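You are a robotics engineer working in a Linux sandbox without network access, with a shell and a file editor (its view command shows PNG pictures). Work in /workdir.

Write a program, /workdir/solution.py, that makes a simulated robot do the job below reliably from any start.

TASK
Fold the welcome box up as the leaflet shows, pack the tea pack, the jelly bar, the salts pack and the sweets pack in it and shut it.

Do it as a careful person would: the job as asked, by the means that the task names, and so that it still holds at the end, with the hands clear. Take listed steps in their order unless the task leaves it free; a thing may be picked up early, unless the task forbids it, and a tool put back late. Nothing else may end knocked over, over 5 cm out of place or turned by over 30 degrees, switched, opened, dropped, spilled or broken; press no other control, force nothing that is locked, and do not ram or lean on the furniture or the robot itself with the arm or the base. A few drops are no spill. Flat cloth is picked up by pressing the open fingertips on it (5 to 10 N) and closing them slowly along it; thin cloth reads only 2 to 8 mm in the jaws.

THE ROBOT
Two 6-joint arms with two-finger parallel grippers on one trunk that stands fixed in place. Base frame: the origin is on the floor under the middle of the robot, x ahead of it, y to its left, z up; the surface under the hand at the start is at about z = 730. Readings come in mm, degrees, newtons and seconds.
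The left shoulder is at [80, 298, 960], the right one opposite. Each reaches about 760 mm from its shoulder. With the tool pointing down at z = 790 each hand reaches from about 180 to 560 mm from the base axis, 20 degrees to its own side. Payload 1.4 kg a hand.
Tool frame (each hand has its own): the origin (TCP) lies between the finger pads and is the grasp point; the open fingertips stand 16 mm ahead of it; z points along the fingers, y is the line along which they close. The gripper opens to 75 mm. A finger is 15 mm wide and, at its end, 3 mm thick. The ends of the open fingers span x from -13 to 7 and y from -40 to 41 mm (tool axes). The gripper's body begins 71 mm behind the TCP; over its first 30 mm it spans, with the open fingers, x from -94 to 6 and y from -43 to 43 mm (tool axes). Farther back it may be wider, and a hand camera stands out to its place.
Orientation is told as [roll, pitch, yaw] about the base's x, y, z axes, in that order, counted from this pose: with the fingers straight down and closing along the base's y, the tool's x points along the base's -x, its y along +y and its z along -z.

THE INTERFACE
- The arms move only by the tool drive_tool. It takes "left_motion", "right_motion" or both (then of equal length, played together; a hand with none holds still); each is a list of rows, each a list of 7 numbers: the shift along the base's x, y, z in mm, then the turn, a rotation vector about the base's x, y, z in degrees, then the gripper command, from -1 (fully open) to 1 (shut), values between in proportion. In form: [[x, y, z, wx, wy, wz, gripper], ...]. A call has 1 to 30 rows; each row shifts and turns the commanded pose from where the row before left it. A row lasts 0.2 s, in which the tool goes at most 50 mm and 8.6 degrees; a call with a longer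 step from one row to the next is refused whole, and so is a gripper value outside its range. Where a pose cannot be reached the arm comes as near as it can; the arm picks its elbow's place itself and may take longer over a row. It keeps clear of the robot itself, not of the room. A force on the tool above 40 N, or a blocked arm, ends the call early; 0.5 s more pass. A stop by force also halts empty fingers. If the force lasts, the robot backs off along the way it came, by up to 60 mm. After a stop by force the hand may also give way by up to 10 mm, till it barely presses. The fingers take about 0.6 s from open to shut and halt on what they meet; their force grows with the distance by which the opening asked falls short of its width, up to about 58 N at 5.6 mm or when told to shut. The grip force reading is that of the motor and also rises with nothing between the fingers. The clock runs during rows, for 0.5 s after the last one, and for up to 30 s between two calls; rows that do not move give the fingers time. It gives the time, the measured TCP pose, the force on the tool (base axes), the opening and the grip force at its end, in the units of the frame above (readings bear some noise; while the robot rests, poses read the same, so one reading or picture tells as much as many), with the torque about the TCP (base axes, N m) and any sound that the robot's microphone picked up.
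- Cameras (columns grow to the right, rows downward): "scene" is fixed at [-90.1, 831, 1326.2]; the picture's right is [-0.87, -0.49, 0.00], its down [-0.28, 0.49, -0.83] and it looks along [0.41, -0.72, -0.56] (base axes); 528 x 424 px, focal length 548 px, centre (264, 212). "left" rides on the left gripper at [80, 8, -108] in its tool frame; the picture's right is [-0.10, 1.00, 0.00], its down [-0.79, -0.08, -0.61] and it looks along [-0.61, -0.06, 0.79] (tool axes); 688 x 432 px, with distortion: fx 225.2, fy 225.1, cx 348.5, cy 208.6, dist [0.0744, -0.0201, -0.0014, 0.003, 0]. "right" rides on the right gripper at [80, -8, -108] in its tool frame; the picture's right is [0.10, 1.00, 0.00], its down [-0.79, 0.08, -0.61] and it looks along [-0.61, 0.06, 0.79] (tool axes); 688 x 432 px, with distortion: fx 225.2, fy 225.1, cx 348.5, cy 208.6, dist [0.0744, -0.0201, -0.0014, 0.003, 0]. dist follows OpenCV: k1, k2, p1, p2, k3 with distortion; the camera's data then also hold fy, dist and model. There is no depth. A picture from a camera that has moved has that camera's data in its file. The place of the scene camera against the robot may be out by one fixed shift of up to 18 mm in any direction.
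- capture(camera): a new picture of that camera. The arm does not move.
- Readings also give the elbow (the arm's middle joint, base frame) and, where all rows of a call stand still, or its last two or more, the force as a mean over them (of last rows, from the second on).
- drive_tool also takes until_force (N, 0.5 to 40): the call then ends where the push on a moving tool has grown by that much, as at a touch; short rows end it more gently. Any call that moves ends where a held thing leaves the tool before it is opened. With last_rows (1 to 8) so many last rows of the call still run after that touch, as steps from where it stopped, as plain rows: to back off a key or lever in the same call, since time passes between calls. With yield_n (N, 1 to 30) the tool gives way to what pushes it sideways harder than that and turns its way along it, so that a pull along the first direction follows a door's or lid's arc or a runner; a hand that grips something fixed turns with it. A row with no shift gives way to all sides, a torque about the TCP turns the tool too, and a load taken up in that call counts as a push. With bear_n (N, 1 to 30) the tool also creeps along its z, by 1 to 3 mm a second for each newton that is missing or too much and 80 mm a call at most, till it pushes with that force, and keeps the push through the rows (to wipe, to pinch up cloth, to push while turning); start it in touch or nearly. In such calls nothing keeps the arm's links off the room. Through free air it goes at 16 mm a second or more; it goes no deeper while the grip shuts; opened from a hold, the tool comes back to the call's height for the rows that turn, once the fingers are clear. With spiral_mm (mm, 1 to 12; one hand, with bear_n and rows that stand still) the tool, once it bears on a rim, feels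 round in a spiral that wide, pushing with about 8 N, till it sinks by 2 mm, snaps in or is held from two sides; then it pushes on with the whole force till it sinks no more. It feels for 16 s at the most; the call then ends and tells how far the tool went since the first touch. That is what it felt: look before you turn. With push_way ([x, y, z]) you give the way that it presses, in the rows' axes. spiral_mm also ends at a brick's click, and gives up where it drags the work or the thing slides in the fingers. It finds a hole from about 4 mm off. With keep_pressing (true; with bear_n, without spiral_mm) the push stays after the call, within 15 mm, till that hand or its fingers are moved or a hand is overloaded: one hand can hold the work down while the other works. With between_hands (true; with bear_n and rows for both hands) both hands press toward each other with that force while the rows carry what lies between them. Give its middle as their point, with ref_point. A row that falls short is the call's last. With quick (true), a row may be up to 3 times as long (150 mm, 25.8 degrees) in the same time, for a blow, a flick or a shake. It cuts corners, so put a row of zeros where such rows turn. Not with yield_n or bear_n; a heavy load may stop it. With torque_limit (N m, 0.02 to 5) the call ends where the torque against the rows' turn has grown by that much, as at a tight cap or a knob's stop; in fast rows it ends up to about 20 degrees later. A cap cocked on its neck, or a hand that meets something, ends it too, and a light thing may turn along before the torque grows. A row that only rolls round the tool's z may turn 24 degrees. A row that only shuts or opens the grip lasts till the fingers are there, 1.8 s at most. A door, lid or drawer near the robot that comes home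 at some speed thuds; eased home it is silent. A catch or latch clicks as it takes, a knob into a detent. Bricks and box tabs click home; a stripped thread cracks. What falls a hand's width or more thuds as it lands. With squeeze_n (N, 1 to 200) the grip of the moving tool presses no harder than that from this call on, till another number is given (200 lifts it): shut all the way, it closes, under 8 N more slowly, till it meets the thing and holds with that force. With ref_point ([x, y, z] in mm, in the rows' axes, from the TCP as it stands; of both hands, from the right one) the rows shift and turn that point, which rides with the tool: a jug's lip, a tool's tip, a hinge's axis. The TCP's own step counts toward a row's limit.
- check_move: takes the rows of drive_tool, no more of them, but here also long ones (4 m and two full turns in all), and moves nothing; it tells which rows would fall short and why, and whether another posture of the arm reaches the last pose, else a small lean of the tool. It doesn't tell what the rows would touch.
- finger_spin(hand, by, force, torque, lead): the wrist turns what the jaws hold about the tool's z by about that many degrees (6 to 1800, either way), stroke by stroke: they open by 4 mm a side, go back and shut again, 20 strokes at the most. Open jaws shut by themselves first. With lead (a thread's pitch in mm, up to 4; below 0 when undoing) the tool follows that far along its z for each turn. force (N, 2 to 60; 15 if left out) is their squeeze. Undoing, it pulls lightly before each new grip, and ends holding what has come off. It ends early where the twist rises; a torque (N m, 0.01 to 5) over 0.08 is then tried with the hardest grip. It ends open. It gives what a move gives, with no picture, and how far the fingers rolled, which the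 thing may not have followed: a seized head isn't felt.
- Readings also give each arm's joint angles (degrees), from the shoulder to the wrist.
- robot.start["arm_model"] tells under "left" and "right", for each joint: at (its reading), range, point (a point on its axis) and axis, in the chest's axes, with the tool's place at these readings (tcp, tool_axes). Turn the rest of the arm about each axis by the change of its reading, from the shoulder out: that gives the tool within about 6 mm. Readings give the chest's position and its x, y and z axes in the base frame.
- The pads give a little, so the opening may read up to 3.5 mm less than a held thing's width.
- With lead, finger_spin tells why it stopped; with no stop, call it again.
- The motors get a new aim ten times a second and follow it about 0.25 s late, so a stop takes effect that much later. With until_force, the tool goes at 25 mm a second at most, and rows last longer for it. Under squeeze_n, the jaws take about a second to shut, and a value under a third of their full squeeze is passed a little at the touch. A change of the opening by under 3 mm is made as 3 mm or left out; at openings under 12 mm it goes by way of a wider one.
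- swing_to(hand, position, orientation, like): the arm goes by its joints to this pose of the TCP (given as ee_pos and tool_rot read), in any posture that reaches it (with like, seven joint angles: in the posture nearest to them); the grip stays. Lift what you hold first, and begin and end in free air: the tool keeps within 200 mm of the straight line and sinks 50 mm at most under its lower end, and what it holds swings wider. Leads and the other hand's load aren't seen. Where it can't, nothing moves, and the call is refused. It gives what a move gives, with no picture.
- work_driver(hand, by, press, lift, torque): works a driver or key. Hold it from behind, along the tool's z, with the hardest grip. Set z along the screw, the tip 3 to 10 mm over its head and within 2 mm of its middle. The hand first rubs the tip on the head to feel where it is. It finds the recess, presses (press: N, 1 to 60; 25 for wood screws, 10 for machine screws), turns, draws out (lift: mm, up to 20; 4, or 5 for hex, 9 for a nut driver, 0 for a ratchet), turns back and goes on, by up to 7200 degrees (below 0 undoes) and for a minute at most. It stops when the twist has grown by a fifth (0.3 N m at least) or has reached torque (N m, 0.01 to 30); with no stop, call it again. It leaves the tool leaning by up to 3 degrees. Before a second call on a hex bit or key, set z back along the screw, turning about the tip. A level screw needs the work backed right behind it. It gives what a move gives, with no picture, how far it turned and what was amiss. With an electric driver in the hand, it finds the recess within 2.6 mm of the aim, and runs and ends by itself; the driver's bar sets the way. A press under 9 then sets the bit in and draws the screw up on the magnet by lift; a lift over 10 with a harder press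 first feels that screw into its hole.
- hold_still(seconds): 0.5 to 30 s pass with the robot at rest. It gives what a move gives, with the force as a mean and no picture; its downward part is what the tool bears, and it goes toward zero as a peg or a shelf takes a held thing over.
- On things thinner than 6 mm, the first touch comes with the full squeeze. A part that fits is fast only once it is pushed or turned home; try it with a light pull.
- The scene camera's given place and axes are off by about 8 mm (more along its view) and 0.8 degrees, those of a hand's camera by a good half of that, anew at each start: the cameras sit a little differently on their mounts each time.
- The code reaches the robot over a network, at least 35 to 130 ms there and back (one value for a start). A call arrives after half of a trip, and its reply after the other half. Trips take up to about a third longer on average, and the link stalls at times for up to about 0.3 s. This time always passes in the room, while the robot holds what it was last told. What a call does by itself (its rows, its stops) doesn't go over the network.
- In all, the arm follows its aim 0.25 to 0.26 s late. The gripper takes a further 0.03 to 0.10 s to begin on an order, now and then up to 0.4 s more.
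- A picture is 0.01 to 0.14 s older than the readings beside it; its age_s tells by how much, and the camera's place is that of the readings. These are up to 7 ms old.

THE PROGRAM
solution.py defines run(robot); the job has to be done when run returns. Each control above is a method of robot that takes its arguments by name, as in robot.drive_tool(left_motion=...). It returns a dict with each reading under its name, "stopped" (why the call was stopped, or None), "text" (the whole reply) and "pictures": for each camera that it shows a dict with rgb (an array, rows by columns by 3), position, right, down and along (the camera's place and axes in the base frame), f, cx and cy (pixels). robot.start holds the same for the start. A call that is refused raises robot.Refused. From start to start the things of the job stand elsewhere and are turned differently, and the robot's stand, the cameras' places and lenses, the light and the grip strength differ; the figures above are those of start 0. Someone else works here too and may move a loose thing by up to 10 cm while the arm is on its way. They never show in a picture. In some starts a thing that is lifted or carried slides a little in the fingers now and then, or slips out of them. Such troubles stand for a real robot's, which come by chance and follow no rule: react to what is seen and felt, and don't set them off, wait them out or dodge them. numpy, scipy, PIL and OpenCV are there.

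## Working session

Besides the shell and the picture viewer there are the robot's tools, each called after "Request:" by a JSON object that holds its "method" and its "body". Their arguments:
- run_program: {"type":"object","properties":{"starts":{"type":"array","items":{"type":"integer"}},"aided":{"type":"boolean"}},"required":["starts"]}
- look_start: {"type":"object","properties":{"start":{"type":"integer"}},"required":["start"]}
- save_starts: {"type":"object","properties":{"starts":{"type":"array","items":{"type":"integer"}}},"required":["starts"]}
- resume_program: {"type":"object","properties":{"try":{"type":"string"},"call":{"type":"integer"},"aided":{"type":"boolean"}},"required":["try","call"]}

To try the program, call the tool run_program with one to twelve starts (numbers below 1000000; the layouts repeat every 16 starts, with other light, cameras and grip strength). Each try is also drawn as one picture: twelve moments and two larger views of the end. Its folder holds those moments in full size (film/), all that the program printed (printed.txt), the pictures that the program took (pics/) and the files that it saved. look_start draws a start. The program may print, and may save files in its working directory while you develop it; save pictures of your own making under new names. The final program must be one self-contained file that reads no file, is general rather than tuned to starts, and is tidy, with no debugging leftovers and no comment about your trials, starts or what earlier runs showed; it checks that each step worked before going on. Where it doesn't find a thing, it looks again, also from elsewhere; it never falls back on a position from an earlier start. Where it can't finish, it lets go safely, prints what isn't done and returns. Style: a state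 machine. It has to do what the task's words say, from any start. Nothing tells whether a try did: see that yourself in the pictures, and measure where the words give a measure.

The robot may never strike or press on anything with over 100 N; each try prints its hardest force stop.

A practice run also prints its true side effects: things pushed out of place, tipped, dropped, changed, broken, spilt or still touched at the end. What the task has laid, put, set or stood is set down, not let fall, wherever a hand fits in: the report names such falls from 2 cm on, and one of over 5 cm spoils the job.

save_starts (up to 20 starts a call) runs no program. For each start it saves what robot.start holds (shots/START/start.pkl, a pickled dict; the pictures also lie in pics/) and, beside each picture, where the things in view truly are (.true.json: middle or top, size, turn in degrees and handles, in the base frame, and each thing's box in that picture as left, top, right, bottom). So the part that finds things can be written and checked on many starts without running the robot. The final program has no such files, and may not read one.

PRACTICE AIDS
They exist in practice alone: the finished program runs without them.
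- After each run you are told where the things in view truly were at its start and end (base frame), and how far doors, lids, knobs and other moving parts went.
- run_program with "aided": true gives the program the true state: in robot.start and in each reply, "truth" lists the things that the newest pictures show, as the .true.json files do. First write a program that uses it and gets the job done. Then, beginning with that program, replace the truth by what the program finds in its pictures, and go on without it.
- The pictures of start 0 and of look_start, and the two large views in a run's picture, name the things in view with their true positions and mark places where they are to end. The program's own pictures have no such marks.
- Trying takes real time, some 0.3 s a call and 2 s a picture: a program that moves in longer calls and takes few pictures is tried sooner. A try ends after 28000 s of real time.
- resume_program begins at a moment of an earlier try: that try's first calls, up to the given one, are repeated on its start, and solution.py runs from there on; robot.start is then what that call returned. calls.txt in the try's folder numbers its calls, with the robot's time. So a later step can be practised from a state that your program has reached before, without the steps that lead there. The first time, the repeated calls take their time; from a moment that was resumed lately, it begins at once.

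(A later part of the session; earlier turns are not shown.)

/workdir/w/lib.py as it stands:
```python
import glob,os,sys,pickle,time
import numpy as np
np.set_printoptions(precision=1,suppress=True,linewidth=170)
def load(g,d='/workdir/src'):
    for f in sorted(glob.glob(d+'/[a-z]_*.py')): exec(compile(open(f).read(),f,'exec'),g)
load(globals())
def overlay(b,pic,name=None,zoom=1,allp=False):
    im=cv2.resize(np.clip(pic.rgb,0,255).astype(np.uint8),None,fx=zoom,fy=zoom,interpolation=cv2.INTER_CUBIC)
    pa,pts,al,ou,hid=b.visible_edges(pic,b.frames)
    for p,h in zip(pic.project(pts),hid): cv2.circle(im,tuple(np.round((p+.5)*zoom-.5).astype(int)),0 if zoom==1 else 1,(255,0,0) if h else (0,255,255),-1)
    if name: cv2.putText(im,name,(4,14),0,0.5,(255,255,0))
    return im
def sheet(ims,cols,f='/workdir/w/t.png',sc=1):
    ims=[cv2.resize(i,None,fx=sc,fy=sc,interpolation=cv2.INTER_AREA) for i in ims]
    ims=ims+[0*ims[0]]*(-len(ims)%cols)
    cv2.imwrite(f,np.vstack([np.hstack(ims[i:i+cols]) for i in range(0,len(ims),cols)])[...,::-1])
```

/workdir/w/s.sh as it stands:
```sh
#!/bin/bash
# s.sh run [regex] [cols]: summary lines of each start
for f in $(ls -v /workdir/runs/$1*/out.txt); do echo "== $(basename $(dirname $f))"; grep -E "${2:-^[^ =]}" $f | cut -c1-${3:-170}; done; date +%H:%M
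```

Request:
{"method": "run_program", "body": {"starts": [0,1,7,8,10,13], "aided": true}}

```text
start 0: the program ran to its end; ended at 60 s after 52 calls; force stops 0; side effects: none; picture: runs/074_start0/film.png
truly, at the start (base frame, mm): welcome box middle [411.0, 125.0, 731.0], turned -92.0 degrees; tea pack middle [513.0, 364.0, 738.0], turned 137.0 degrees; welcome box inside top [415.0, 125.0, 732.0], turned -92.0 degrees; jelly bar middle [364.0, 502.0, 738.0], turned -44.0 degrees; salts pack middle [617.0, -112.0, 738.0], turned -129.0 degrees; sweets pack middle [275.0, -58.0, 738.0], turned 57.0 degrees; welcome box right front ear middle [323.0, 13.0, 731.0], turned to -0.0 degrees (shut 90.0, open 0.0); welcome box right wall top middle [405.0, -28.0, 731.0], turned to 0.0 degrees (shut 90.0, open 0.0); welcome box right outer wall middle [406.0, 3.0, 731.0], turned to 0.0 degrees (shut 90.0, open 0.0); welcome box right inner wall middle [403.0, -58.0, 731.0], turned to 0.0 degrees (shut 90.0, open 0.0); welcome box front wall middle [327.0, 128.0, 731.0], turned to 0.0 degrees (shut 90.0, open 0.0); welcome box left front ear middle [333.0, 244.0, 731.0], turned to -0.0 degrees (shut 90.0, open 0.0); welcome box left wall top middle [417.0, 277.0, 731.0], turned to 0.0 degrees (shut 90.0, open 0.0); welcome box left outer wall middle [416.0, 247.0, 731.0], turned to -0.0 degrees (shut 90.0, open 0.0); welcome box left inner wall middle [419.0, 308.0, 731.0], turned to 0.0 degrees (shut 90.0, open 0.0); welcome box right back ear middle [489.0, 6.0, 731.0], turned to 0.0 degrees (shut 90.0, open 0.0)
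truly, at the end (base frame, mm): welcome box middle [411.0, 125.0, 731.0], turned -92.0 degrees; tea pack middle [489.0, 406.0, 738.0], turned 180.0 degrees; welcome box inside top [415.0, 125.0, 732.0], turned -92.0 degrees; jelly bar middle [364.0, 502.0, 738.0], turned -44.0 degrees; salts pack middle [617.0, -112.0, 738.0], turned -129.0 degrees; sweets pack middle [275.0, -58.0, 738.0], turned 57.0 degrees; welcome box right front ear middle [323.0, 13.0, 731.0], turned to -0.0 degrees (shut 90.0, open 0.0); welcome box right inner wall middle [403.0, -58.0, 731.0], turned to 0.0 degrees (shut 90.0, open 0.0); welcome box right wall top middle [405.0, -28.0, 731.0], turned to 0.0 degrees (shut 90.0, open 0.0); welcome box right outer wall middle [406.0, 3.0, 731.0], turned to 0.0 degrees (shut 90.0, open 0.0); welcome box front wall middle [327.0, 128.0, 731.0], turned to 0.0 degrees (shut 90.0, open 0.0); welcome box left front ear middle [333.0, 244.0, 731.0], turned to -0.0 degrees (shut 90.0, open 0.0); welcome box right back ear middle [489.0, 6.0, 731.0], turned to 0.0 degrees (shut 90.0, open 0.0); welcome box left inner wall middle [419.0, 308.0, 731.0], turned to 0.0 degrees (shut 90.0, open 0.0); welcome box left wall top middle [417.0, 277.0, 731.0], turned to 0.0 degrees (shut 90.0, open 0.0); welcome box left outer wall middle [416.0, 247.0, 731.0], turned to -0.0 degrees (shut 90.0, open 0.0)
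truly, parts that move: welcome box right front ear turns from 90 (shut) to 0 (open) degrees: -0 at the start, -0 to -0 on the way, -0 at the end; welcome box right wall top turns from 90 (shut) to 0 (open) degrees: 0 at the start, 0 to 0 on the way, 0 at the end; welcome box right outer wall turns from 90 (shut) to 0 (open) degrees: 0 at the start, 0 to 0 on the way, 0 at the end; welcome box right inner wall turns from 90 (shut) to 0 (open) degrees: 0 at the start, 0 to 0 on the way, 0 at the end; welcome box front wall turns from 90 (shut) to 0 (open) degrees: 0 at the start, 0 to 0 on the way, 0 at the end; welcome box left front ear turns from 90 (shut) to 0 (open) degrees: -0 at the start, -0 to -0 on the way, -0 at the end; welcome box left wall top turns from 90 (shut) to 0 (open) degrees: 0 at the start, 0 to 0 on the way, 0 at the end; welcome box left outer wall turns from 90 (shut) to 0 (open) degrees: -0 at the start, -0 to -0 on the way, -0 at the end

start 1: the program ran to its end; ended at 284 s after 185 calls; force stops 1, the hardest at 40 N; side effects: none; picture: runs/074_start1/film.png
truly, at the start (base frame, mm): welcome box middle [313.0, 71.0, 731.0], turned -112.0 degrees; tea pack middle [283.0, 348.0, 738.0], turned 120.0 degrees; welcome box inside top [317.0, 70.0, 732.0], turned -112.0 degrees; jelly bar middle [399.0, 442.0, 738.0], turned -157.0 degrees; salts pack middle [315.0, -234.0, 738.0], turned -178.0 degrees; sweets pack middle [516.0, -223.0, 738.0], turned 165.0 degrees; welcome box right wall top middle [257.0, -71.0, 731.0], turned to 0.0 degrees (shut 90.0, open 0.0); welcome box right inner wall middle [246.0, -99.0, 731.0], turned to 0.0 degrees (shut 90.0, open 0.0); welcome box right outer wall middle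 [269.0, -42.0, 731.0], turned to -0.0 degrees (shut 90.0, open 0.0); welcome box left front ear middle [278.0, 209.0, 731.0], turned to -0.0 degrees (shut 90.0, open 0.0); welcome box right back ear middle [348.0, -67.0, 731.0], turned to 0.0 degrees (shut 90.0, open 0.0); welcome box left outer wall middle [358.0, 185.0, 731.0], turned to -0.0 degrees (shut 90.0, open 0.0); welcome box front wall middle [235.0, 102.0, 731.0], turned to 0.0 degrees (shut 90.0, open 0.0); welcome box right front ear middle [194.0, -6.0, 731.0], turned to -0.0 degrees (shut 90.0, open 0.0); welcome box left wall top middle [369.0, 213.0, 731.0], turned to 0.0 degrees (shut 90.0, open 0.0); welcome box left inner wall middle [380.0, 241.0, 731.0], turned to 0.0 degrees (shut 90.0, open 0.0)
truly, at the end (base frame, mm): welcome box middle [381.0, 9.0, 731.0], turned -97.0 degrees; tea pack middle [283.0, 348.0, 738.0], turned 120.0 degrees; welcome box inside top [385.0, 9.0, 732.0], turned -97.0 degrees; salts pack middle [369.0, -314.0, 738.0], turned 93.0 degrees; sweets pack middle [508.0, -308.0, 738.0], turned 91.0 degrees; welcome box right inner wall middle [360.0, -172.0, 732.0], turned to -0.0 degrees (shut 90.0, open 0.0); welcome box left inner wall middle [402.0, 191.0, 731.0], turned to 0.1 degrees (shut 90.0, open 0.0); welcome box right front ear middle [311.0, -99.0, 758.0], turned to 6.8 degrees (shut 90.0, open 0.0); welcome box right wall top middle [363.0, -142.0, 732.0], turned to 0.1 degrees (shut 90.0, open 0.0); welcome box left wall top middle [398.0, 161.0, 731.0], turned to 0.7 degrees (shut 90.0, open 0.0); welcome box left front ear middle [334.0, 131.0, 758.0], turned to -1.1 degrees (shut 90.0, open 0.0); welcome box left lid wing middle [486.0, 104.0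, 838.0], turned to 0.1 degrees (shut 90.0, open 0.0); welcome box right lid wing middle [468.0, -107.0, 836.0], turned to -17.2 degrees (shut 90.0, open 0.0); welcome box right outer wall middle [367.0, -112.0, 731.0], turned to 0.6 degrees (shut 90.0, open 0.0); welcome box left outer wall middle [395.0, 131.0, 731.0], turned to -0.0 degrees (shut 90.0, open 0.0); welcome box right back ear middle [429.0, -112.0, 758.0], turned to 8.7 degrees (shut 90.0, open 0.0)
truly, parts that move: welcome box right wall top turns from 90 (shut) to 0 (open) degrees: 0 at the start, 0 to 0.1 on the way, 0.1 at the end; welcome box right inner wall turns from 90 (shut) to 0 (open) degrees: 0 at the start, 0 to 0 on the way, -0 at the end; welcome box right outer wall turns from 90 (shut) to 0 (open) degrees: -0 at the start, -0.1 to 3.2 on the way, 0.6 at the end; welcome box left front ear turns from 90 (shut) to 0 (open) degrees: -0 at the start, -4.5 to 1.4 on the way, -1.1 at the end; welcome box right back ear turns from 90 (shut) to 0 (open) degrees: 0 at the start, -4.2 to 40.1 on the way, 8.7 at the end; welcome box left outer wall turns from 90 (shut) to 0 (open) degrees: -0 at the start, -0 to 1.8 on the way, -0 at the end; welcome box front wall turns from 90 (shut) to 0 (open) degrees: 0 at the start, 0 to 141.5 on the way, 81.6 at the end; welcome box right front ear turns from 90 (shut) to 0 (open) degrees: -0 at the start, -5.6 to 38.1 on the way, 6.8 at the end

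start 7: the program ran to its end; ended at 171 s after 169 calls; force stops 0; side effects: none; picture: runs/074_start7/film.png
truly, at the start (base frame, mm): welcome box middle [502.0, 32.0, 731.0], turned 141.0 degrees; tea pack middle [462.0, 402.0, 738.0], turned 25.0 degrees; welcome box inside top [500.0, 29.0, 732.0], turned 141.0 degrees; jelly bar middle [400.0, 323.0, 738.0], turned -5.0 degrees; salts pack middle [472.0, -335.0, 738.0], turned 140.0 degrees; sweets pack middle [268.0, -239.0, 738.0], turned 69.0 degrees; welcome box right inner wall middle [359.0, 146.0, 731.0], turned to 0.0 degrees (shut 90.0, open 0.0); welcome box right lid wing middle [314.0, -34.0, 731.0], turned to 0.0 degrees (shut 90.0, open 0.0); welcome box right wall top middle [383.0, 127.0, 731.0], turned to 0.0 degrees (shut 90.0, open 0.0); welcome box tuck flap middle [348.0, -162.0, 731.0], turned to -0.0 degrees (shut 90.0, open 0.0); welcome box lid middle [398.0, -99.0, 731.0], turned to -0.0 degrees (shut 90.0, open 0.0); welcome box right outer wall middle [407.0, 108.0, 731.0], turned to -0.0 degrees (shut 90.0, open 0.0); welcome box right front ear middle [464.0, 169.0, 731.0], turned to -0.0 degrees (shut 90.0, open 0.0); welcome box right back ear middle [360.0, 39.0, 731.0], turned to 0.0 degrees (shut 90.0, open 0.0); welcome box back wall middle [450.0, -34.0, 731.0], turned to -0.0 degrees (shut 90.0, open 0.0); welcome box left lid wing middle [480.0, -167.0, 731.0], turned to 0.0 degrees (shut 90.0, open 0.0)
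truly, at the end (base frame, mm): welcome box middle [390.0, -5.0, 731.0], turned -96.0 degrees; tea pack middle [462.0, 402.0, 738.0], turned 25.0 degrees; welcome box inside top [394.0, -6.0, 732.0], turned -96.0 degrees; jelly bar middle [400.0, 323.0, 738.0], turned -5.0 degrees; salts pack middle [468.0, -359.0, 738.0], turned 89.0 degrees; sweets pack middle [354.0, -369.0, 738.0], turned 69.0 degrees; welcome box right inner wall middle [371.0, -187.0, 731.0], turned to 0.0 degrees (shut 90.0, open 0.0); welcome box right wall top middle [374.0, -157.0, 731.0], turned to 0.0 degrees (shut 90.0, open 0.0); welcome box right outer wall middle [377.0, -127.0, 731.0], turned to 0.1 degrees (shut 90.0, open 0.0); welcome box left inner wall middle [409.0, 177.0, 731.0], turned to 0.0 degrees (shut 90.0, open 0.0); welcome box right front ear middle [296.0, -112.0, 731.0], turned to 0.4 degrees (shut 90.0, open 0.0); welcome box left front ear middle [319.0, 118.0, 731.0], turned to 0.2 degrees (shut 90.0, open 0.0); welcome box left wall top middle [405.0, 147.0, 731.0], turned to 0.0 degrees (shut 90.0, open 0.0); welcome box left outer wall middle [402.0, 116.0, 731.0], turned to 0.0 degrees (shut 90.0, open 0.0); welcome box right back ear middle [460.0, -129.0, 731.0], turned to 0.4 degrees (shut 90.0, open 0.0); welcome box left back ear middle [484.0, 101.0, 731.0], turned to 0.3 degrees (shut 90.0, open 0.0)
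truly, parts that move: welcome box right inner wall turns from 90 (shut) to 0 (open) degrees: 0 at the start, 0 to 0 on the way, 0 at the end; welcome box right lid wing turns from 90 (shut) to 0 (open) degrees: 0 at the start, 0 to 0.2 on the way, 0.2 at the end; welcome box right wall top turns from 90 (shut) to 0 (open) degrees: 0 at the start, 0 to 0 on the way, 0 at the end; welcome box tuck flap turns from 90 (shut) to 0 (open) degrees: -0 at the start, -0 to -0 on the way, 0 at the end; welcome box lid turns from 90 (shut) to 0 (open) degrees: -0 at the start, -0 to 0.1 on the way, 0 at the end; welcome box right outer wall turns from 90 (shut) to 0 (open) degrees: -0 at the start, -0 to 0.1 on the way, 0.1 at the end; welcome box right front ear turns from 90 (shut) to 0 (open) degrees: -0 at the start, -0 to 0.4 on the way, 0.4 at the end; welcome box right back ear turns from 90 (shut) to 0 (open) degrees: 0 at the start, 0 to 0.4 on the way, 0.4 at the end

start 8: the program ran to its end; ended at 226 s after 150 calls; force stops 0; side effects: none; picture: runs/074_start8/film.png
truly, at the start (base frame, mm): welcome box middle [455.0, 49.0, 731.0], turned -90.0 degrees; tea pack middle [584.0, 331.0, 738.0], turned -26.0 degrees; welcome box inside top [459.0, 49.0, 732.0], turned -90.0 degrees; jelly bar middle [452.0, 388.0, 738.0], turned 179.0 degrees; salts pack middle [392.0, -210.0, 738.0], turned -132.0 degrees; sweets pack middle [604.0, -169.0, 738.0], turned -18.0 degrees; welcome box right front ear middle [372.0, -66.0, 731.0], turned to -0.0 degrees (shut 90.0, open 0.0); welcome box front wall middle [371.0, 50.0, 731.0], turned to 0.0 degrees (shut 90.0, open 0.0); welcome box right outer wall middle [455.0, -73.0, 731.0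], turned to 0.0 degrees (shut 90.0, open 0.0); welcome box right wall top middle [455.0, -103.0, 731.0], turned to 0.0 degrees (shut 90.0, open 0.0); welcome box left front ear middle [372.0, 165.0, 731.0], turned to -0.0 degrees (shut 90.0, open 0.0); welcome box right inner wall middle [455.0, -134.0, 731.0], turned to 0.0 degrees (shut 90.0, open 0.0); welcome box left wall top middle [455.0, 202.0, 731.0], turned to 0.0 degrees (shut 90.0, open 0.0); welcome box left outer wall middle [455.0, 171.0, 731.0], turned to -0.0 degrees (shut 90.0, open 0.0); welcome box left inner wall middle [455.0, 232.0, 731.0], turned to 0.0 degrees (shut 90.0, open 0.0); welcome box right back ear middle [538.0, -66.0, 731.0], turned to 0.0 degrees (shut 90.0, open 0.0)
truly, at the end (base frame, mm): welcome box middle [392.0, 13.0, 731.0], turned -76.0 degrees; tea pack middle [584.0, 331.0, 738.0], turned -26.0 degrees; welcome box inside top [396.0, 14.0, 732.0], turned -76.0 degrees; jelly bar middle [452.0, 388.0, 738.0], turned 179.0 degrees; salts pack middle [384.0, -323.0, 738.0], turned -90.0 degrees; sweets pack middle [495.0, -320.0, 738.0], turned -89.0 degrees; welcome box right inner wall middle [436.0, -165.0, 731.0], turned to 0.1 degrees (shut 90.0, open 0.0); welcome box left inner wall middle [348.0, 191.0, 732.0], turned to 0.5 degrees (shut 90.0, open 0.0); welcome box right wall top middle [429.0, -135.0, 731.0], turned to 0.1 degrees (shut 90.0, open 0.0); welcome box left lid wing middle [453.0, 138.0, 840.0], turned to 0.1 degrees (shut 90.0, open 0.0); welcome box left wall top middle [355.0, 161.0, 731.0], turned to 0.5 degrees (shut 90.0, open 0.0); welcome box right lid wing middle [509.0, -67.0, 838.0], turned to -14.0 degrees (shut 90.0, open 0.0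); welcome box right outer wall middle [421.0, -105.0, 731.0], turned to 0.2 degrees (shut 90.0, open 0.0); welcome box left outer wall middle [363.0, 131.0, 731.0], turned to 0.1 degrees (shut 90.0, open 0.0); welcome box right back ear middle [480.0, -84.0, 757.0], turned to 5.4 degrees (shut 90.0, open 0.0); welcome box left back ear middle [427.0, 140.0, 757.0], turned to -0.3 degrees (shut 90.0, open 0.0)
truly, parts that move: welcome box right front ear turns from 90 (shut) to 0 (open) degrees: -0 at the start, -0 to 2.5 on the way, 0.9 at the end; welcome box front wall turns from 90 (shut) to 0 (open) degrees: 0 at the start, 0 to 1.3 on the way, 0.9 at the end; welcome box right outer wall turns from 90 (shut) to 0 (open) degrees: 0 at the start, 0 to 2.6 on the way, 0.2 at the end; welcome box right wall top turns from 90 (shut) to 0 (open) degrees: 0 at the start, 0 to 0.2 on the way, 0.1 at the end; welcome box left front ear turns from 90 (shut) to 0 (open) degrees: -0 at the start, -0 to 1.3 on the way, 1 at the end; welcome box right inner wall turns from 90 (shut) to 0 (open) degrees: 0 at the start, 0 to 0.1 on the way, 0.1 at the end; welcome box left wall top turns from 90 (shut) to 0 (open) degrees: 0 at the start, 0 to 2.9 on the way, 0.5 at the end; welcome box left outer wall turns from 90 (shut) to 0 (open) degrees: -0 at the start, -0 to 0.6 on the way, 0.1 at the end

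start 10: the program ran to its end; ended at 257 s after 174 calls; force stops 1, the hardest at 40 N; side effects: none; picture: runs/074_start10/film.png
truly, at the start (base frame, mm): welcome box middle [368.0, 86.0, 731.0], turned -69.0 degrees; tea pack middle [548.0, 254.0, 740.0], turned 82.0 degrees; welcome box inside top [372.0, 87.0, 732.0], turned -69.0 degrees; jelly bar middle [429.0, 415.0, 738.0], turned -15.0 degrees; salts pack middle [515.0, -172.0, 738.0], turned -79.0 degrees; sweets pack middle [362.0, -226.0, 738.0], turned 6.0 degrees; welcome box right front ear middle [332.0, -52.0, 731.0], turned to -0.0 degrees (shut 90.0, open 0.0); welcome box left wall top middle [313.0, 228.0, 731.0], turned to -0.0 degrees (shut 90.0, open 0.0); welcome box left inner wall middle [303.0, 257.0, 731.0], turned to -0.0 degrees (shut 90.0, open 0.0); welcome box left outer wall middle [324.0, 200.0, 731.0], turned to 0.0 degrees (shut 90.0, open 0.0); welcome box front wall middle [290.0, 56.0, 731.0], turned to 0.0 degrees (shut 90.0, open 0.0); welcome box left back ear middle [404.0, 223.0, 731.0], turned to 0.0 degrees (shut 90.0, open 0.0); welcome box left front ear middle [249.0, 164.0, 731.0], turned to -0.0 degrees (shut 90.0, open 0.0); welcome box right outer wall middle [412.0, -28.0, 731.0], turned to -0.0 degrees (shut 90.0, open 0.0); welcome box right wall top middle [423.0, -57.0, 731.0], turned to -0.0 degrees (shut 90.0, open 0.0); welcome box right inner wall middle [434.0, -85.0, 731.0], turned to -0.0 degrees (shut 90.0, open 0.0)
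truly, at the end (base frame, mm): welcome box middle [379.0, 8.0, 731.0], turned -84.0 degrees; tea pack middle [413.0, 337.0, 738.0], turned 0.0 degrees; welcome box inside top [383.0, 8.0, 732.0], turned -84.0 degrees; jelly bar middle [429.0, 415.0, 738.0], turned -15.0 degrees; salts pack middle [495.0, -322.0, 738.0], turned -88.0 degrees; sweets pack middle [376.0, -326.0, 738.0], turned -87.0 degrees; welcome box right inner wall middle [399.0, -174.0, 731.0], turned to 0.1 degrees (shut 90.0, open 0.0); welcome box left inner wall middle [359.0, 190.0, 731.0], turned to -0.0 degrees (shut 90.0, open 0.0); welcome box right wall top middle [396.0, -144.0, 731.0], turned to 0.2 degrees (shut 90.0, open 0.0); welcome box left wall top middle [363.0, 160.0, 731.0], turned to -0.0 degrees (shut 90.0, open 0.0); welcome box right outer wall middle [392.0, -113.0, 731.0], turned to 0.0 degrees (shut 90.0, open 0.0); welcome box left outer wall middle [366.0, 129.0, 731.0], turned to 0.2 degrees (shut 90.0, open 0.0); welcome box right front ear middle [309.0, -116.0, 731.0], turned to 0.2 degrees (shut 90.0, open 0.0); welcome box left front ear middle [284.0, 114.0, 732.0], turned to 0.8 degrees (shut 90.0, open 0.0); welcome box right back ear middle [474.0, -98.0, 731.0], turned to 0.2 degrees (shut 90.0, open 0.0); welcome box left back ear middle [449.0, 132.0, 731.0], turned to 0.5 degrees (shut 90.0, open 0.0)
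truly, parts that move: welcome box right front ear turns from 90 (shut) to 0 (open) degrees: -0 at the start, -0 to 0.2 on the way, 0.2 at the end; welcome box left wall top turns from 90 (shut) to 0 (open) degrees: -0 at the start, -0 to -0 on the way, -0 at the end; welcome box left inner wall turns from 90 (shut) to 0 (open) degrees: -0 at the start, -0 to -0 on the way, -0 at the end; welcome box left outer wall turns from 90 (shut) to 0 (open) degrees: 0 at the start, 0 to 0.2 on the way, 0.2 at the end; welcome box front wall turns from 90 (shut) to 0 (open) degrees: 0 at the start, 0 to 0.5 on the way, 0.5 at the end; welcome box left back ear turns from 90 (shut) to 0 (open) degrees: 0 at the start, 0 to 0.5 on the way, 0.5 at the end; welcome box left front ear turns from 90 (shut) to 0 (open) degrees: -0 at the start, -0 to 0.8 on the way, 0.8 at the end; welcome box right outer wall turns from 90 (shut) to 0 (open) degrees: -0 at the start, -0 to 0.2 on the way, 0 at the end

start 13: the program ran to its end; ended at 386 s after 240 calls; force stops 0; side effects: none; picture: runs/074_start13/film.png
truly, at the start (base frame, mm): welcome box middle [361.0, -5.0, 731.0], turned -91.0 degrees; tea pack middle [442.0, 287.0, 738.0], turned -10.0 degrees; welcome box inside top [365.0, -6.0, 732.0], turned -91.0 degrees; jelly bar middle [342.0, 247.0, 738.0], turned -78.0 degrees; salts pack middle [350.0, -344.0, 738.0], turned 119.0 degrees; sweets pack middle [513.0, -325.0, 738.0], turned 50.0 degrees; welcome box right wall top middle [358.0, -158.0, 731.0], turned to 0.0 degrees (shut 90.0, open 0.0); welcome box right outer wall middle [359.0, -127.0, 731.0], turned to -0.0 degrees (shut 90.0, open 0.0); welcome box right inner wall middle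 [358.0, -189.0, 731.0], turned to 0.0 degrees (shut 90.0, open 0.0); welcome box right back ear middle [442.0, -122.0, 731.0], turned to 0.0 degrees (shut 90.0, open 0.0); welcome box right front ear middle [276.0, -120.0, 731.0], turned to -0.0 degrees (shut 90.0, open 0.0); welcome box left front ear middle [280.0, 111.0, 731.0], turned to -0.0 degrees (shut 90.0, open 0.0); welcome box left outer wall middle [363.0, 116.0, 731.0], turned to -0.0 degrees (shut 90.0, open 0.0); welcome box left wall top middle [363.0, 147.0, 731.0], turned to 0.0 degrees (shut 90.0, open 0.0); welcome box left inner wall middle [364.0, 178.0, 731.0], turned to 0.0 degrees (shut 90.0, open 0.0); welcome box back wall middle [445.0, -7.0, 731.0], turned to -0.0 degrees (shut 90.0, open 0.0)
truly, at the end (base frame, mm): welcome box middle [371.0, -9.0, 731.0], turned -96.0 degrees; tea pack middle [452.0, 406.0, 738.0], turned -1.0 degrees; welcome box inside top [375.0, -10.0, 732.0], turned -96.0 degrees; jelly bar middle [372.0, 346.0, 738.0], turned 0.0 degrees; salts pack middle [350.0, -344.0, 738.0], turned 119.0 degrees; sweets pack middle [513.0, -325.0, 738.0], turned 50.0 degrees; welcome box right inner wall middle [353.0, -192.0, 732.0], turned to 0.0 degrees (shut 90.0, open 0.0); welcome box left inner wall middle [389.0, 173.0, 731.0], turned to 0.0 degrees (shut 90.0, open 0.0); welcome box left wall top middle [386.0, 143.0, 731.0], turned to 0.1 degrees (shut 90.0, open 0.0); welcome box right wall top middle [356.0, -161.0, 731.0], turned to 1.0 degrees (shut 90.0, open 0.0); welcome box right lid wing middle [448.0, -124.0, 840.0], turned to 0.1 degrees (shut 90.0, open 0.0); welcome box left lid wing middle [475.0, 86.0, 838.0], turned to -17.0 degrees (shut 90.0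, open 0.0); welcome box left outer wall middle [383.0, 112.0, 731.0], turned to 0.0 degrees (shut 90.0, open 0.0); welcome box right outer wall middle [359.0, -131.0, 731.0], turned to 0.0 degrees (shut 90.0, open 0.0); welcome box left back ear middle [441.0, 99.0, 758.0], turned to 10.1 degrees (shut 90.0, open 0.0); welcome box right back ear middle [423.0, -131.0, 757.0], turned to -0.6 degrees (shut 90.0, open 0.0)
truly, parts that move: welcome box right wall top turns from 90 (shut) to 0 (open) degrees: 0 at the start, 0 to 1.3 on the way, 1 at the end; welcome box right outer wall turns from 90 (shut) to 0 (open) degrees: -0 at the start, -0 to 0.5 on the way, 0 at the end; welcome box right inner wall turns from 90 (shut) to 0 (open) degrees: 0 at the start, 0 to 0.1 on the way, 0 at the end; welcome box right back ear turns from 90 (shut) to 0 (open) degrees: 0 at the start, -0.7 to 0 on the way, -0.6 at the end; welcome box right front ear turns from 90 (shut) to 0 (open) degrees: -0 at the start, -0 to 1.3 on the way, 1.2 at the end; welcome box left front ear turns from 90 (shut) to 0 (open) degrees: -0 at the start, -0 to 2.9 on the way, 1.1 at the end; welcome box left outer wall turns from 90 (shut) to 0 (open) degrees: -0 at the start, -0 to 3 on the way, 0 at the end; welcome box left wall top turns from 90 (shut) to 0 (open) degrees: 0 at the start, 0 to 0.1 on the way, 0.1 at the end
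```

```bash
cd /workdir; bash w/s.sh 074 '^[^ ]'
```

```text
== 074_start0
= 2 review 0.65  P (404 117 0) err (-7 -8 2) 
= 5 review 0.69  P (407 124 -2) err (-4 -1 0) 
# SURVEY calls 0-6 t=6 B(411 125 0)-2 
# CLEAR calls 6-19 t=22 B(411 125 0)-2 
While clearing the packs from around the blank: a pack isn't where it was
# CLEAR calls 19-26 t=30 B(411 125 0)-2 
= 28 review 0.65  P (406 120 -2) err (-5 -5 0) 
= 31 review 0.68  P (407 124 -2) err (-4 -1 0) 
# SURVEY calls 26-32 t=36 B(411 125 0)-2 
While clearing the packs from around the blank: a pack isn't where it was
# CLEAR calls 32-39 t=45 B(411 125 0)-2 
= 41 review 0.65  P (406 120 -2) err (-5 -5 0) 
= 44 review 0.67  P (407 125 -2) err (-4 0 0) 
# SURVEY calls 39-45 t=52 B(411 125 0)-2 
While clearing the packs from around the blank: a pack isn't where it was
# CLEAR calls 45-52 t=60 B(411 125 0)-2 
== 074_start1
= 2 review 0.72  P (321 67 -26) err (8 -4 -4) 
= 5 review 0.68  P (319 62 -24) err (6 -9 -2) 
# SURVEY calls 0-6 t=6 B(313 71 0)-22 
# CLEAR calls 6-18 t=22 B(313 71 0)-22 
# CLEAR calls 18-30 t=38 B(313 71 0)-22 
= 43 review 0.62  P (340 14 -10) err (3 -16 -3) 
# ALIGN calls 30-44 t=52 B(337 30 0)-7 
= 57 review 0.62  P (349 4 -2) err (3 -16 -3) 
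# ALIGN calls 44-58 t=64 B(346 20 0)1 
# ALIGN calls 58-68 t=75 B(346 20 0)1 
= 93 review 0.52  P (382 10 23) err (6 -10 -3) BW~79/nan LID~-6/nan RBE~9/nan RLW~0/-17
= 96 review 0.33  P (377 8 23) err (1 -12 -3) BW~115/nan RBE~7/9 RLW~0/-17
# BACK_WALL calls 68-98 t=133 B(376 20 0)26 RBE=9 RLW=-17
= 110 review 0.10 LOST P (385 0 15) err (1 -15 -9) RLW~0/-17
= 113 review 0.39  P (382 1 21) err (-2 -14 -3) RLW~0/-17
!! 129 lift_by_ear:54 stopped in row 3 (left hand): the force on the tool passed its limit at 40 N (the readings 
While folding up the front wall: stopped in row 3 (left hand): the force on the tool passed its limit at 40 N (the readings are from after the stop); the commanded pose i
= 135 review 0.53  P (392 -4 22) err (4 -11 -3) FW~17/nan BW~73/nan RFE~16/16 RBE~10/9 RLW~0/-17
= 138 review 0.31  P (389 -6 22) err (1 -13 -3) FW~13/nan BW~113/nan LID~8/nan LFE~52/nan RFE~17/16 RBE~6/nan RLW~0/-17
# FRONT_WALL calls 98-140 t=198 B(388 7 0)25 RBE=9 RFE=16 RLW=-17
= 161 review 0.48  P (399 14 3) err (5 -12 -2) FW~45/nan BW~68/nan LFE~51/1 RFE~21/18 RLW~0/-17
= 164 review 0.51  P (394 11 2) err (0 -15 -3) FW~46/nan BW~68/nan LFE~52/1 RFE~17/18 RLW~0/-17
# FRONT_WALL calls 140-166 t=249 B(394 26 0)5 RFE=18 RLW=-17
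= 180 review 0.51  P (386 -1 -9) err (5 -10 -2) FW~77/nan BW~67/nan LFE~52/-1 RFE~10/7 RLW~-0/-17
= 183 review 0.51  P (381 -3 -9) err (0 -12 -2) FW~80/nan BW~68/nan LFE~52/-1 RFE~9/7 RLW~-0/-17
# FRONT_WALL calls 166-185 t=284 B(381 9 0)-7 RBE=9 RFE=7 RLW=-17
== 074_start7
= 2 review 0.68  P (499 40 -124) err (-3 8 5) 
= 5 review 0.76  P (499 45 -127) err (-3 13 2) 
# SURVEY calls 0-6 t=6 B(502 32 0)-129 
# CLEAR calls 6-17 t=21 B(502 32 0)-129 
= 30 review 0.60  P (388 4 -125) err (2 11 2) 
# ALIGN calls 17-31 t=35 B(386 -7 0)-127 
!! 43 drag:73  row 1 (row 1: the arm would meet the robot's body; short by 6.0 mm and 0.0 degrees)
While sliding the blank into reach: a pose was out of reach
# ALIGN calls 31-47 t=52 B(409 -10 0)-99 
= 49 review 0.69  P (412 1 -98) err (3 11 1) 
= 52 review 0.76  P (407 1 -97) err (-2 11 2) 
# SURVEY calls 47-53 t=58 B(409 -10 0)-99 
# CLEAR calls 53-67 t=75 B(409 -10 0)-99 
= 80 review 0.71  P (421 6 -80) err (-3 10 2) 
# ALIGN calls 67-81 t=89 B(424 -4 0)-82 
= 94 review 0.71  P (434 3 -65) err (-4 8 2) 
# ALIGN calls 81-95 t=102 B(438 -5 0)-67 
= 108 review 0.68  P (380 -1 -66) err (-3 6 1) 
# ALIGN calls 95-109 t=115 B(383 -7 0)-67 
= 122 review 0.67  P (397 3 -30) err (-1 5 2) 
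# ALIGN calls 109-123 t=128 B(398 -2 0)-32 
= 136 review 0.67  P (400 4 -14) err (2 5 1) 
# ALIGN calls 123-137 t=140 B(398 -1 0)-15 
= 150 review 0.67  P (397 2 -8) err (4 6 1) 
# ALIGN calls 137-151 t=153 B(393 -4 0)-9 
= 164 review 0.66  P (394 2 -5) err (4 7 1) 
# ALIGN calls 151-165 t=165 B(390 -5 0)-6 
Gave up: sliding the blank into reach didn't work. Not done: sliding the blank into reach; folding up the back wall; folding up the front wall; folding in the ears; foldi
== 074_start8
= 2 review 0.68  P (458 46 -2) err (3 -3 -2) 
= 5 review 0.72  P (457 44 -1) err (2 -5 -1) 
# SURVEY calls 0-6 t=5 B(455 49 0)0 
# CLEAR calls 6-19 t=22 B(455 49 0)0 
# CLEAR calls 19-32 t=37 B(455 49 0)0 
= 45 review 0.51  P (395 3 2) err (0 -11 0) 
# ALIGN calls 32-46 t=50 B(395 14 0)2 
# ALIGN calls 46-56 t=61 B(395 14 0)2 
= 81 review 0.59  P (394 13 3) err (-2 -2 0) 
= 84 review 0.56  P (391 12 3) err (-5 -3 0) 
# BACK_WALL calls 56-86 t=120 B(396 15 0)3 
= 111 review 0.40  P (399 45 13) err (2 -3 -1) BW~75/nan LID~8/nan RBE~11/nan RLW~-0/-14
= 114 review 0.38  P (397 45 13) err (0 -3 -1) BW~82/nan RBE~5/6 RLW~-0/-14
# BACK_WALL calls 86-116 t=178 B(397 48 0)14 RBE=6 RLW=-14
= 128 review 0.35  P (392 9 13) err (1 -3 -1) RLW~-0/-14
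= 131 review 0.31  P (390 9 13) err (-1 -3 -1) RLW~-0/-14
While folding up the front wall: the carton isn't where it was
= 145 review 0.52  P (394 9 13) err (2 -4 -1) FW~-5/nan BW~74/nan LFE~21/nan RFE~51/nan RBE~8/5 RLW~-0/-14
= 148 review 0.31  P (390 8 13) err (-2 -5 -1) FW~73/nan BW~111/nan LID~-10/nan LFE~18/nan RFE~11/nan RBE~6/5 RLW~-0/-14
# FRONT_WALL calls 116-150 t=226 B(392 13 0)14 RBE=5 RLW=-14
== 074_start10
= 2 review 0.64  P (370 86 20) err (2 0 -1) 
= 5 review 0.61  P (371 83 20) err (3 -3 -1) 
# SURVEY calls 0-6 t=6 B(368 86 0)21 
# CLEAR calls 6-17 t=24 B(369 86 0)21 
# CLEAR calls 17-30 t=42 B(369 86 0)21 
While clearing the packs from around the blank: the pack isn't in the fingers
# CLEAR calls 30-42 t=60 B(369 86 0)21 
= 44 review 0.67  P (369 77 19) err (0 -9 -2) 
= 47 review 0.64  P (368 78 19) err (-1 -8 -2) 
# SURVEY calls 42-48 t=66 B(369 86 0)21 
# CLEAR calls 48-59 t=83 B(369 86 0)21 
= 72 review 0.66  P (374 11 9) err (-3 -7 -1) 
# ALIGN calls 59-73 t=96 B(377 18 0)10 
# ALIGN calls 73-83 t=107 B(377 18 0)10 
= 108 review 0.66  P (374 16 11) err (-5 -6 -1) 
= 111 review 0.62  P (372 16 11) err (-7 -6 -1) 
# BACK_WALL calls 83-113 t=168 B(379 22 0)12 
!! 122 pry_up:22 stopped in row 24 (right hand): the arm was blocked (hand on something outside); the comma 
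While folding up the back wall: stopped in row 24 (right hand): the arm was blocked (hand on something outside); the commanded pose is now the measured one
= 128 review 0.67  P (368 17 11) err (-7 -5 -1) FW~22/nan LFE~9/0 RFE~-5/0
= 131 review 0.62  P (366 17 11) err (-9 -5 -1) FW~20/nan LFE~123/0 RFE~25/0
# BACK_WALL calls 113-133 t=207 B(375 22 0)12 
= 145 review 0.62  P (373 4 6) err (-8 -5 -2) LFE~124/1 RFE~27/0
= 148 review 0.61  P (373 5 6) err (-8 -4 -2) LFE~123/1 RFE~27/0
!! 163 drag:73 stopped in row 3 (left hand): the force on the tool passed its limit at 40 N (the readings 
While folding up the back wall: stopped in row 3 (left hand): the force on the tool passed its limit at 40 N (the readings are from after the stop); the commanded pose is
= 169 review 0.70  P (372 2 5) err (-7 -6 -1) FW~-5/nan LFE~45/1 RFE~5/0
= 172 review 0.59  P (372 3 5) err (-7 -5 -1) FW~4/nan LFE~121/1 RFE~115/0
# BACK_WALL calls 133-174 t=257 B(379 8 0)6 
== 074_start13
= 2 review 0.65  P (365 -3 -1) err (4 2 0) 
= 5 review 0.73  P (363 -4 0) err (2 1 1) 
# SURVEY calls 0-6 t=6 B(361 -5 0)-1 
# CLEAR calls 6-20 t=27 B(361 -5 0)-1 
# CLEAR calls 20-32 t=42 B(361 -5 0)-1 
# ALIGN calls 32-42 t=54 B(361 -5 0)-1 
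= 67 review 0.68  P (358 0 1) err (-4 5 1) 
= 70 review 0.65  P (357 -2 1) err (-5 3 1) 
# BACK_WALL calls 42-72 t=117 B(362 -5 0)0 
= 97 review 0.68  P (357 0 1) err (-5 4 1) 
= 100 review 0.66  P (356 -1 1) err (-6 3 1) 
# BACK_WALL calls 72-102 t=179 B(362 -4 0)0 
= 127 review 0.58  P (362 0 -4) err (0 3 1) BW~77/nan LID~-4/nan LBE~9/nan LLW~0/-17
= 130 review 0.38  P (357 0 -4) err (-5 3 1) BW~111/nan LID~-8/nan LBE~1/10 LLW~0/-17
# BACK_WALL calls 102-132 t=242 B(362 -3 0)-5 LBE=10 LLW=-17
!! 137 drag:57  row 5 (row 5: the arm would meet the other arm; short by 4.0 mm and 0.0 degrees)
While folding up the front wall: a pose was out of reach
= 143 review 0.43  P (358 -1 -4) err (-4 2 1) BW~57/nan LID~36/nan LFE~22/nan LBE~17/10 LLW~0/-17 RBE~7/-1
= 146 review 0.48  P (356 0 -4) err (-6 3 1) BW~57/nan LID~21/nan LBE~29/10 LLW~-0/-17 RBE~7/-1
# FRONT_WALL calls 132-148 t=264 B(362 -3 0)-5 LBE=10 LLW=-17
!! 156 drag:61  row 1 (row 1: the arm would meet the other arm; short by 12.0 mm and 0.0 degrees)
While folding up the front wall: a pose was out of reach
= 162 review 0.40  P (357 0 -4) err (-5 3 1) FW~16/nan BW~58/nan LID~34/nan LFE~-3/1 LBE~17/10 LLW~-0/-17 RBE~9/-1
= 165 review 0.50  P (355 0 -4) err (-7 3 1) BW~59/nan LID~19/nan LBE~18/10 LLW~-0/-17 RBE~7/-1
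# FRONT_WALL calls 148-167 t=288 B(362 -3 0)-5 LBE=10 LLW=-17
= 179 review 0.49  P (366 -4 -5) err (-3 4 1) LBE~18/10 LLW~-0/-17 RBE~6/-1
= 182 review 0.53  P (364 -4 -5) err (-5 4 1) LBE~17/10 LLW~-0/-17 RBE~6/-1
= 196 review 0.52  P (368 -5 -5) err (-2 4 1) LBE~17/10 LLW~-0/-17 RBE~6/-1
= 199 review 0.54  P (365 -6 -5) err (-5 3 1) LBE~16/10 LLW~-0/-17 RBE~5/-1
= 213 review 0.54  P (368 -5 -5) err (-2 4 1) LLW~-0/-17
= 216 review 0.54  P (366 -6 -5) err (-4 3 1) LLW~-0/-17
!! 229 lift_by_ear:46  row 6 (row 6: the arm would meet the robot's body; short by 4.0 mm and 8.0 degrees)
While folding up the front wall: a pose was out of reach
= 235 review 0.44  P (366 -4 -4) err (-5 5 2) BW~58/nan LID~34/nan LFE~25/nan LBE~16/10 LLW~-0/-17 RBE~10/-1
= 238 review 0.51  P (364 -5 -5) err (-7 4 1) BW~60/nan LID~14/nan LBE~23/10 LLW~-0/-17 RBE~7/-1
# FRONT_WALL calls 167-240 t=386 B(371 -9 0)-6 LBE=10 LLW=-17
16:05
```

```bash
cd /workdir; cat w/sh.py w/o.sh w/v1.py; python - <<'E'
import sys; sys.path.insert(0,'w')
from lib import *
ims=[cv2.imread(f'runs/074_start{s}/o{n:03d}.jpg')[...,::-1] for s,n in((1,93),(1,94),(1,96),(1,97))]
sheet(ims,2)
E
```

```text
#!/usr/bin/env python3
# sh.py run-glob cols scale n1 n2 ... : sheet of overlays (o###.jpg) 
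import sys,glob,cv2,numpy as np
fs=[]
for run in sorted(glob.glob('/workdir/runs/'+sys.argv[1]+'*')):
    al=sorted(glob.glob(run+'/o*.jpg'))
    for a in sys.argv[4:]:
        if ':' in a: i,j=a.split(':'); fs+=al[int(i) if i else None:int(j) if j else None]
        else: fs+=glob.glob(run+f'/o{int(a):03d}.jpg')
c=int(sys.argv[2]); sc=float(sys.argv[3]); ims=[cv2.resize(cv2.imread(f),None,fx=sc,fy=sc,interpolation=cv2.INTER_AREA) for f in fs]
ims+=[0*ims[0]]*(-len(ims)%c); cv2.imwrite('/workdir/w/t.png',np.vstack([np.hstack(ims[i:i+c]) for i in range(0,len(ims),c)]))
#!/bin/bash
# o.sh run [filter]
for f in /workdir/runs/$1*/out.txt; do echo "== $f"; sed -E 's/ [LR][A-Z][A-Z]=-?[12]\b//g; s/ \[[lr]F\([^]]*\]//' $f | grep -vE "${2:-^resumed}"; done; date +%H:%M
from lib import *
import sys
fs=sys.argv[2:]; ims=[]
for f in fs:
    r,n=f.split(':'); m=pickle.load(open(glob.glob(f'/workdir/runs/{r}*/p{int(n):03d}.pkl')[0],'rb'))
    im=m['data']['rgb'].copy(); cv2.putText(im,f,(4,14),0,.5,(255,255,0)); ims.append(im)
sheet(ims,int(sys.argv[1]),sc=.9)
```

View /workdir/w/t.png

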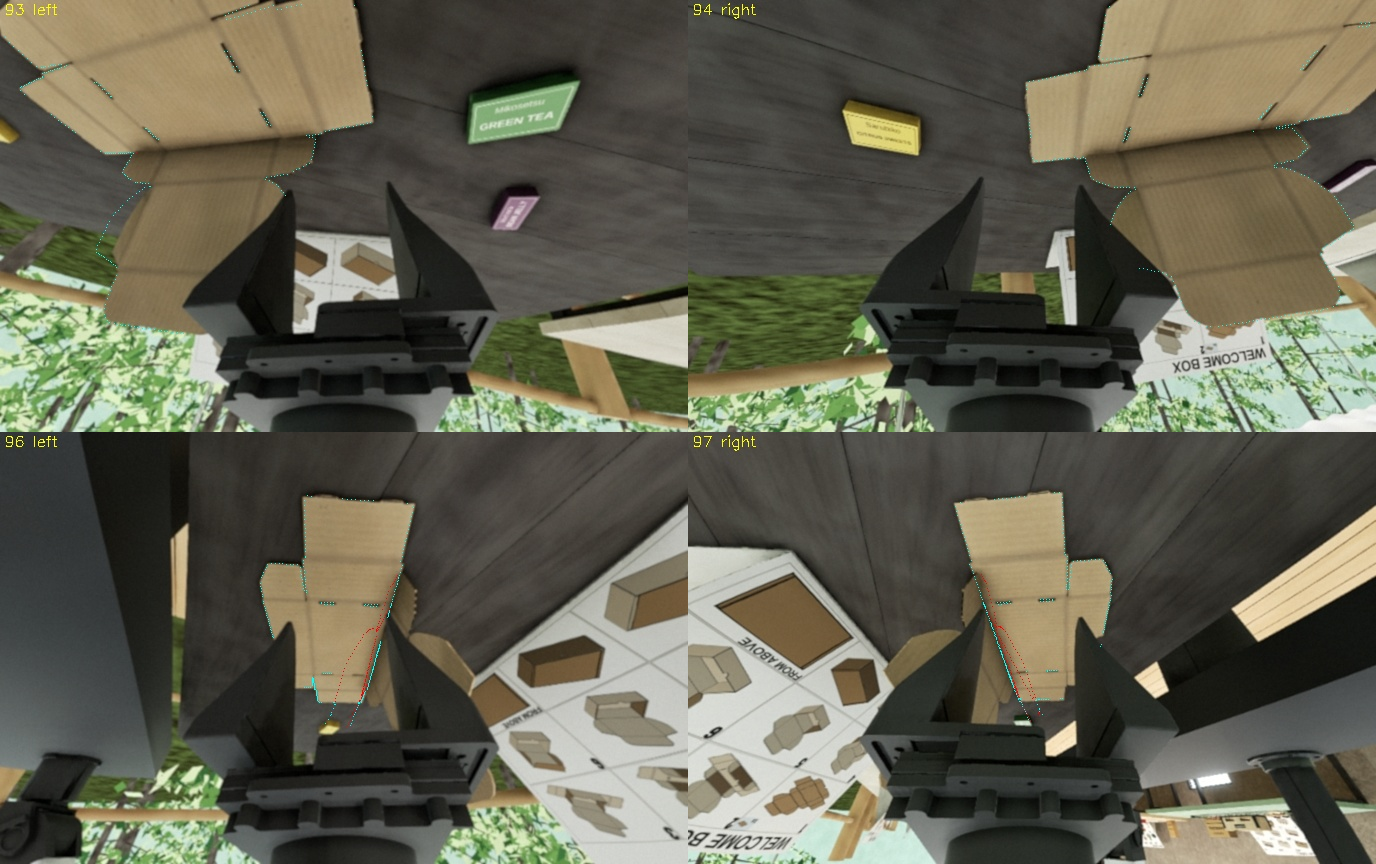

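```bash
cd /workdir; f(){ awk -v a=$2 -v b=$3 '/^  [0-9]/ && $1>=a && $1<=b' runs/074_start$1/out.txt | cut -c1-150; echo; }; f 13 43 57; f 13 80 87; f 8 63 71; f 8 93 101; f 10 90 98; f 1 75 83
```

```text
  43 hold_down:25 l(-28 36 113) e(2 1 3) F(0 -1 0) B(361 -5 0)-1  
  44 hold_down:26 look l d (-1 4 -2) err (-2 3 1) 
  45 hold_down:27 l(-29 35 27) e(1 0 2) F(-1 0 1) B(361 -5 0)-1  
  46 hold_down:28 l(-34 36 0) e(-4 1 -2) F(0 -2 15) B(361 -5 0)-1  
  47 pry_up:20 r(92 152 30) e(-1 -2 0) F(-2 -1 1) w60.0 B(361 -5 0)-1  
  48 pry_up:21 look r d (0 0 1) err (-2 3 1) 
  49 pry_up:22 r(100 112 16) e(7 28 6) F(1 1 -1) w60.0 B(361 -5 0)0  
  50 pry_up:24 r(79 107 4) e(1 33 4) F(1 0 0) w60.0 B(361 -5 0)0  
  51 lift_by_ear:46 r(77 110 7) e(-1 3 3) F(-2 -1 0) w60.0 B(361 -5 0)0  
  52 lift_by_ear:52 r(85 103 11) e(-1 2 0) F(0 0 0) w3.6 B(361 -5 0)0  
  53 lift_by_ear:53 r(54 99 36) e(-18 5 9) F(0 -1 -1) w3.6 B(361 -5 0)0  
  54 lift_by_ear:54 r(70 103 28) e(-2 2 0) F(-1 0 0) B(361 -5 0)0  
  55 let_go:33 l(-29 36 104) e(1 2 -3) F(0 1 -1) B(362 -5 0)0  
  56 let_go:34 l(-24 213 129) e(1 -2 -1) F(1 0 -1) w60.0 B(362 -5 0)0  
  57 lift_by_ear:56 l(-23 259 128) e(2 -1 -2) F(0 1 1) w60.0 B(362 -5 0)0  

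  80 pry_up:24 r(81 107 6) e(2 33 6) F(0 1 -1) w60.7 B(362 -4 0)0  
  81 lift_by_ear:46 r(77 111 7) e(-1 2 3) F(-1 1 0) w60.7 B(362 -4 0)0  
  82 lift_by_ear:52 r(85 102 12) e(-1 3 2) F(0 0 0) w3.1 B(362 -4 0)0  
  83 lift_by_ear:53 r(52 101 35) e(-20 4 7) F(0 0 0) w3.1 B(362 -4 0)0  
  84 lift_by_ear:54 r(71 104 29) e(-1 1 1) F(-2 -1 0) B(362 -4 0)0  
  85 let_go:33 l(-29 37 105) e(1 2 -2) F(1 0 -1) B(362 -4 0)0  
  86 let_go:34 l(-25 215 128) e(0 0 -2) F(0 0 1) w60.0 B(362 -4 0)0  
  87 lift_by_ear:56 l(-23 262 128) e(2 2 -2) F(0 0 1) w60.0 B(362 -4 0)0  

  63 pry_up:22 r(98 111 16) e(4 30 6) F(1 1 0) w59.8 B(396 16 0)3  
  64 pry_up:24 r(77 108 5) e(-2 32 5) F(1 2 0) w59.8 B(396 16 0)3  
  65 lift_by_ear:46 r(78 112 7) e(0 2 3) F(-2 0 0) w59.8 B(396 16 0)3  
  66 lift_by_ear:52 r(85 104 12) e(-1 1 2) F(0 0 0) w4.1 B(396 16 0)3  
  67 lift_by_ear:53 r(55 101 38) e(-17 3 11) F(0 0 0) w4.1 B(396 16 0)3  
  68 lift_by_ear:54 r(70 104 29) e(-2 0 1) F(-1 0 0) B(396 16 0)3  
  69 let_go:33 l(-30 37 106) e(0 2 -1) F(0 0 0) B(396 15 0)3  
  70 let_go:34 l(-23 215 131) e(2 0 1) F(0 0 1) w59.9 B(396 15 0)3  
  71 lift_by_ear:56 l(-21 263 131) e(2 3 1) F(0 0 0) w59.9 B(396 15 0)3  

  93 pry_up:22 r(94 134 11) e(1 7 1) F(1 -4 0) w60.3 B(397 17 0)4 RBE=10 
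  94 pry_up:24 r(81 133 3) e(2 8 3) F(1 -3 0) w60.3 B(397 17 0)4 RBE=9 
  95 lift_by_ear:46 r(76 115 3) e(-2 -2 -1) F(-1 0 0) w60.1 B(397 17 0)4 RBE=18 
  96 lift_by_ear:52 r(84 106 9) e(-2 -1 -1) F(0 -1 0) w4.1 B(397 17 0)4 RBE=31 
  97 lift_by_ear:53 r(66 109 32) e(-6 -4 4) F(1 -1 0) w4.1 B(400 20 0)7 BW=31 RBE=42 
  98 lift_by_ear:54 r(68 111 29) e(-4 -6 1) F(-3 -1 1) w4.1 B(400 20 0)7 BW=32 RBE=38 
  99 let_go:33 l(-31 38 105) e(0 3 -2) F(0 0 -1) B(397 19 1)11/1 BW=36 RBE=38 
  100 let_go:34 l(-25 218 131) e(-1 3 1) F(-2 1 0) w59.8 B(397 20 1)11/1 BW=36 RBE=39 
  101 lift_by_ear:56 l(-22 264 130) e(1 5 0) F(-2 0 -1) w59.8 B(397 20 1)11/1 BW=36 RBE=39 

  90 pry_up:22 r(97 110 13) e(0 31 3) F(2 0 -1) w60.0 B(379 22 0)12  
  91 pry_up:24 r(79 107 3) e(-4 33 3) F(1 1 3) w60.0 B(379 22 0)12  
  92 lift_by_ear:46 r(77 111 7) e(-1 3 3) F(-3 0 1) w60.0 B(379 22 0)12  
  93 lift_by_ear:52 r(85 104 10) e(-1 0 0) F(2 0 -1) w4.8 B(379 22 0)12  
  94 lift_by_ear:53 r(74 99 29) e(1 6 2) F(0 0 -1) w4.8 B(379 22 0)12  
  95 lift_by_ear:54 r(75 105 25) e(3 0 -3) F(-1 0 -1) B(379 22 0)12  
  96 let_go:33 l(-31 36 104) e(-1 2 -3) F(0 0 -1) B(379 21 0)12  
  97 let_go:34 l(-29 213 131) e(-3 -2 1) F(1 0 0) w60.4 B(379 21 0)12  
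  98 lift_by_ear:56 l(-20 258 130) e(-2 -1 0) F(1 0 0) w60.4 B(379 21 0)12  

  75 pry_up:22 r(94 135 10) e(2 5 0) F(2 -4 0) w60.5 B(346 21 0)1 RBE=8 
  76 pry_up:24 r(80 135 1) e(3 5 1) F(0 -3 3) w60.3 B(346 21 0)1 RBE=7 
  77 lift_by_ear:46 r(79 119 3) e(1 -6 -1) F(-2 -1 1) w60.1 B(346 21 0)1 RBE=17 
  78 lift_by_ear:52 r(87 107 9) e(1 -2 -1) F(-1 0 0) w4.2 B(346 22 0)1 RBE=31 
  79 lift_by_ear:53 r(66 110 32) e(-6 -6 4) F(2 -1 -1) w4.0 B(348 23 0)3 BW=32 RBE=40 
  80 lift_by_ear:54 r(67 111 30) e(-5 -6 2) F(-1 -1 0) w1.1 B(349 23 0)3 BW=38 RBE=36 
  81 let_go:33 l(-29 37 105) e(2 2 -2) F(0 0 -1) B(348 23 0)3 BW=38 RBE=36 
  82 let_go:34 l(-24 215 129) e(1 0 -1) F(1 0 0) w60.3 B(348 24 0)4 BW=38 RBE=36 
  83 lift_by_ear:56 l(-26 260 129) e(1 0 -1) F(1 0 1) w60.3 B(348 24 0)4 BW=38 RBE=36 
```

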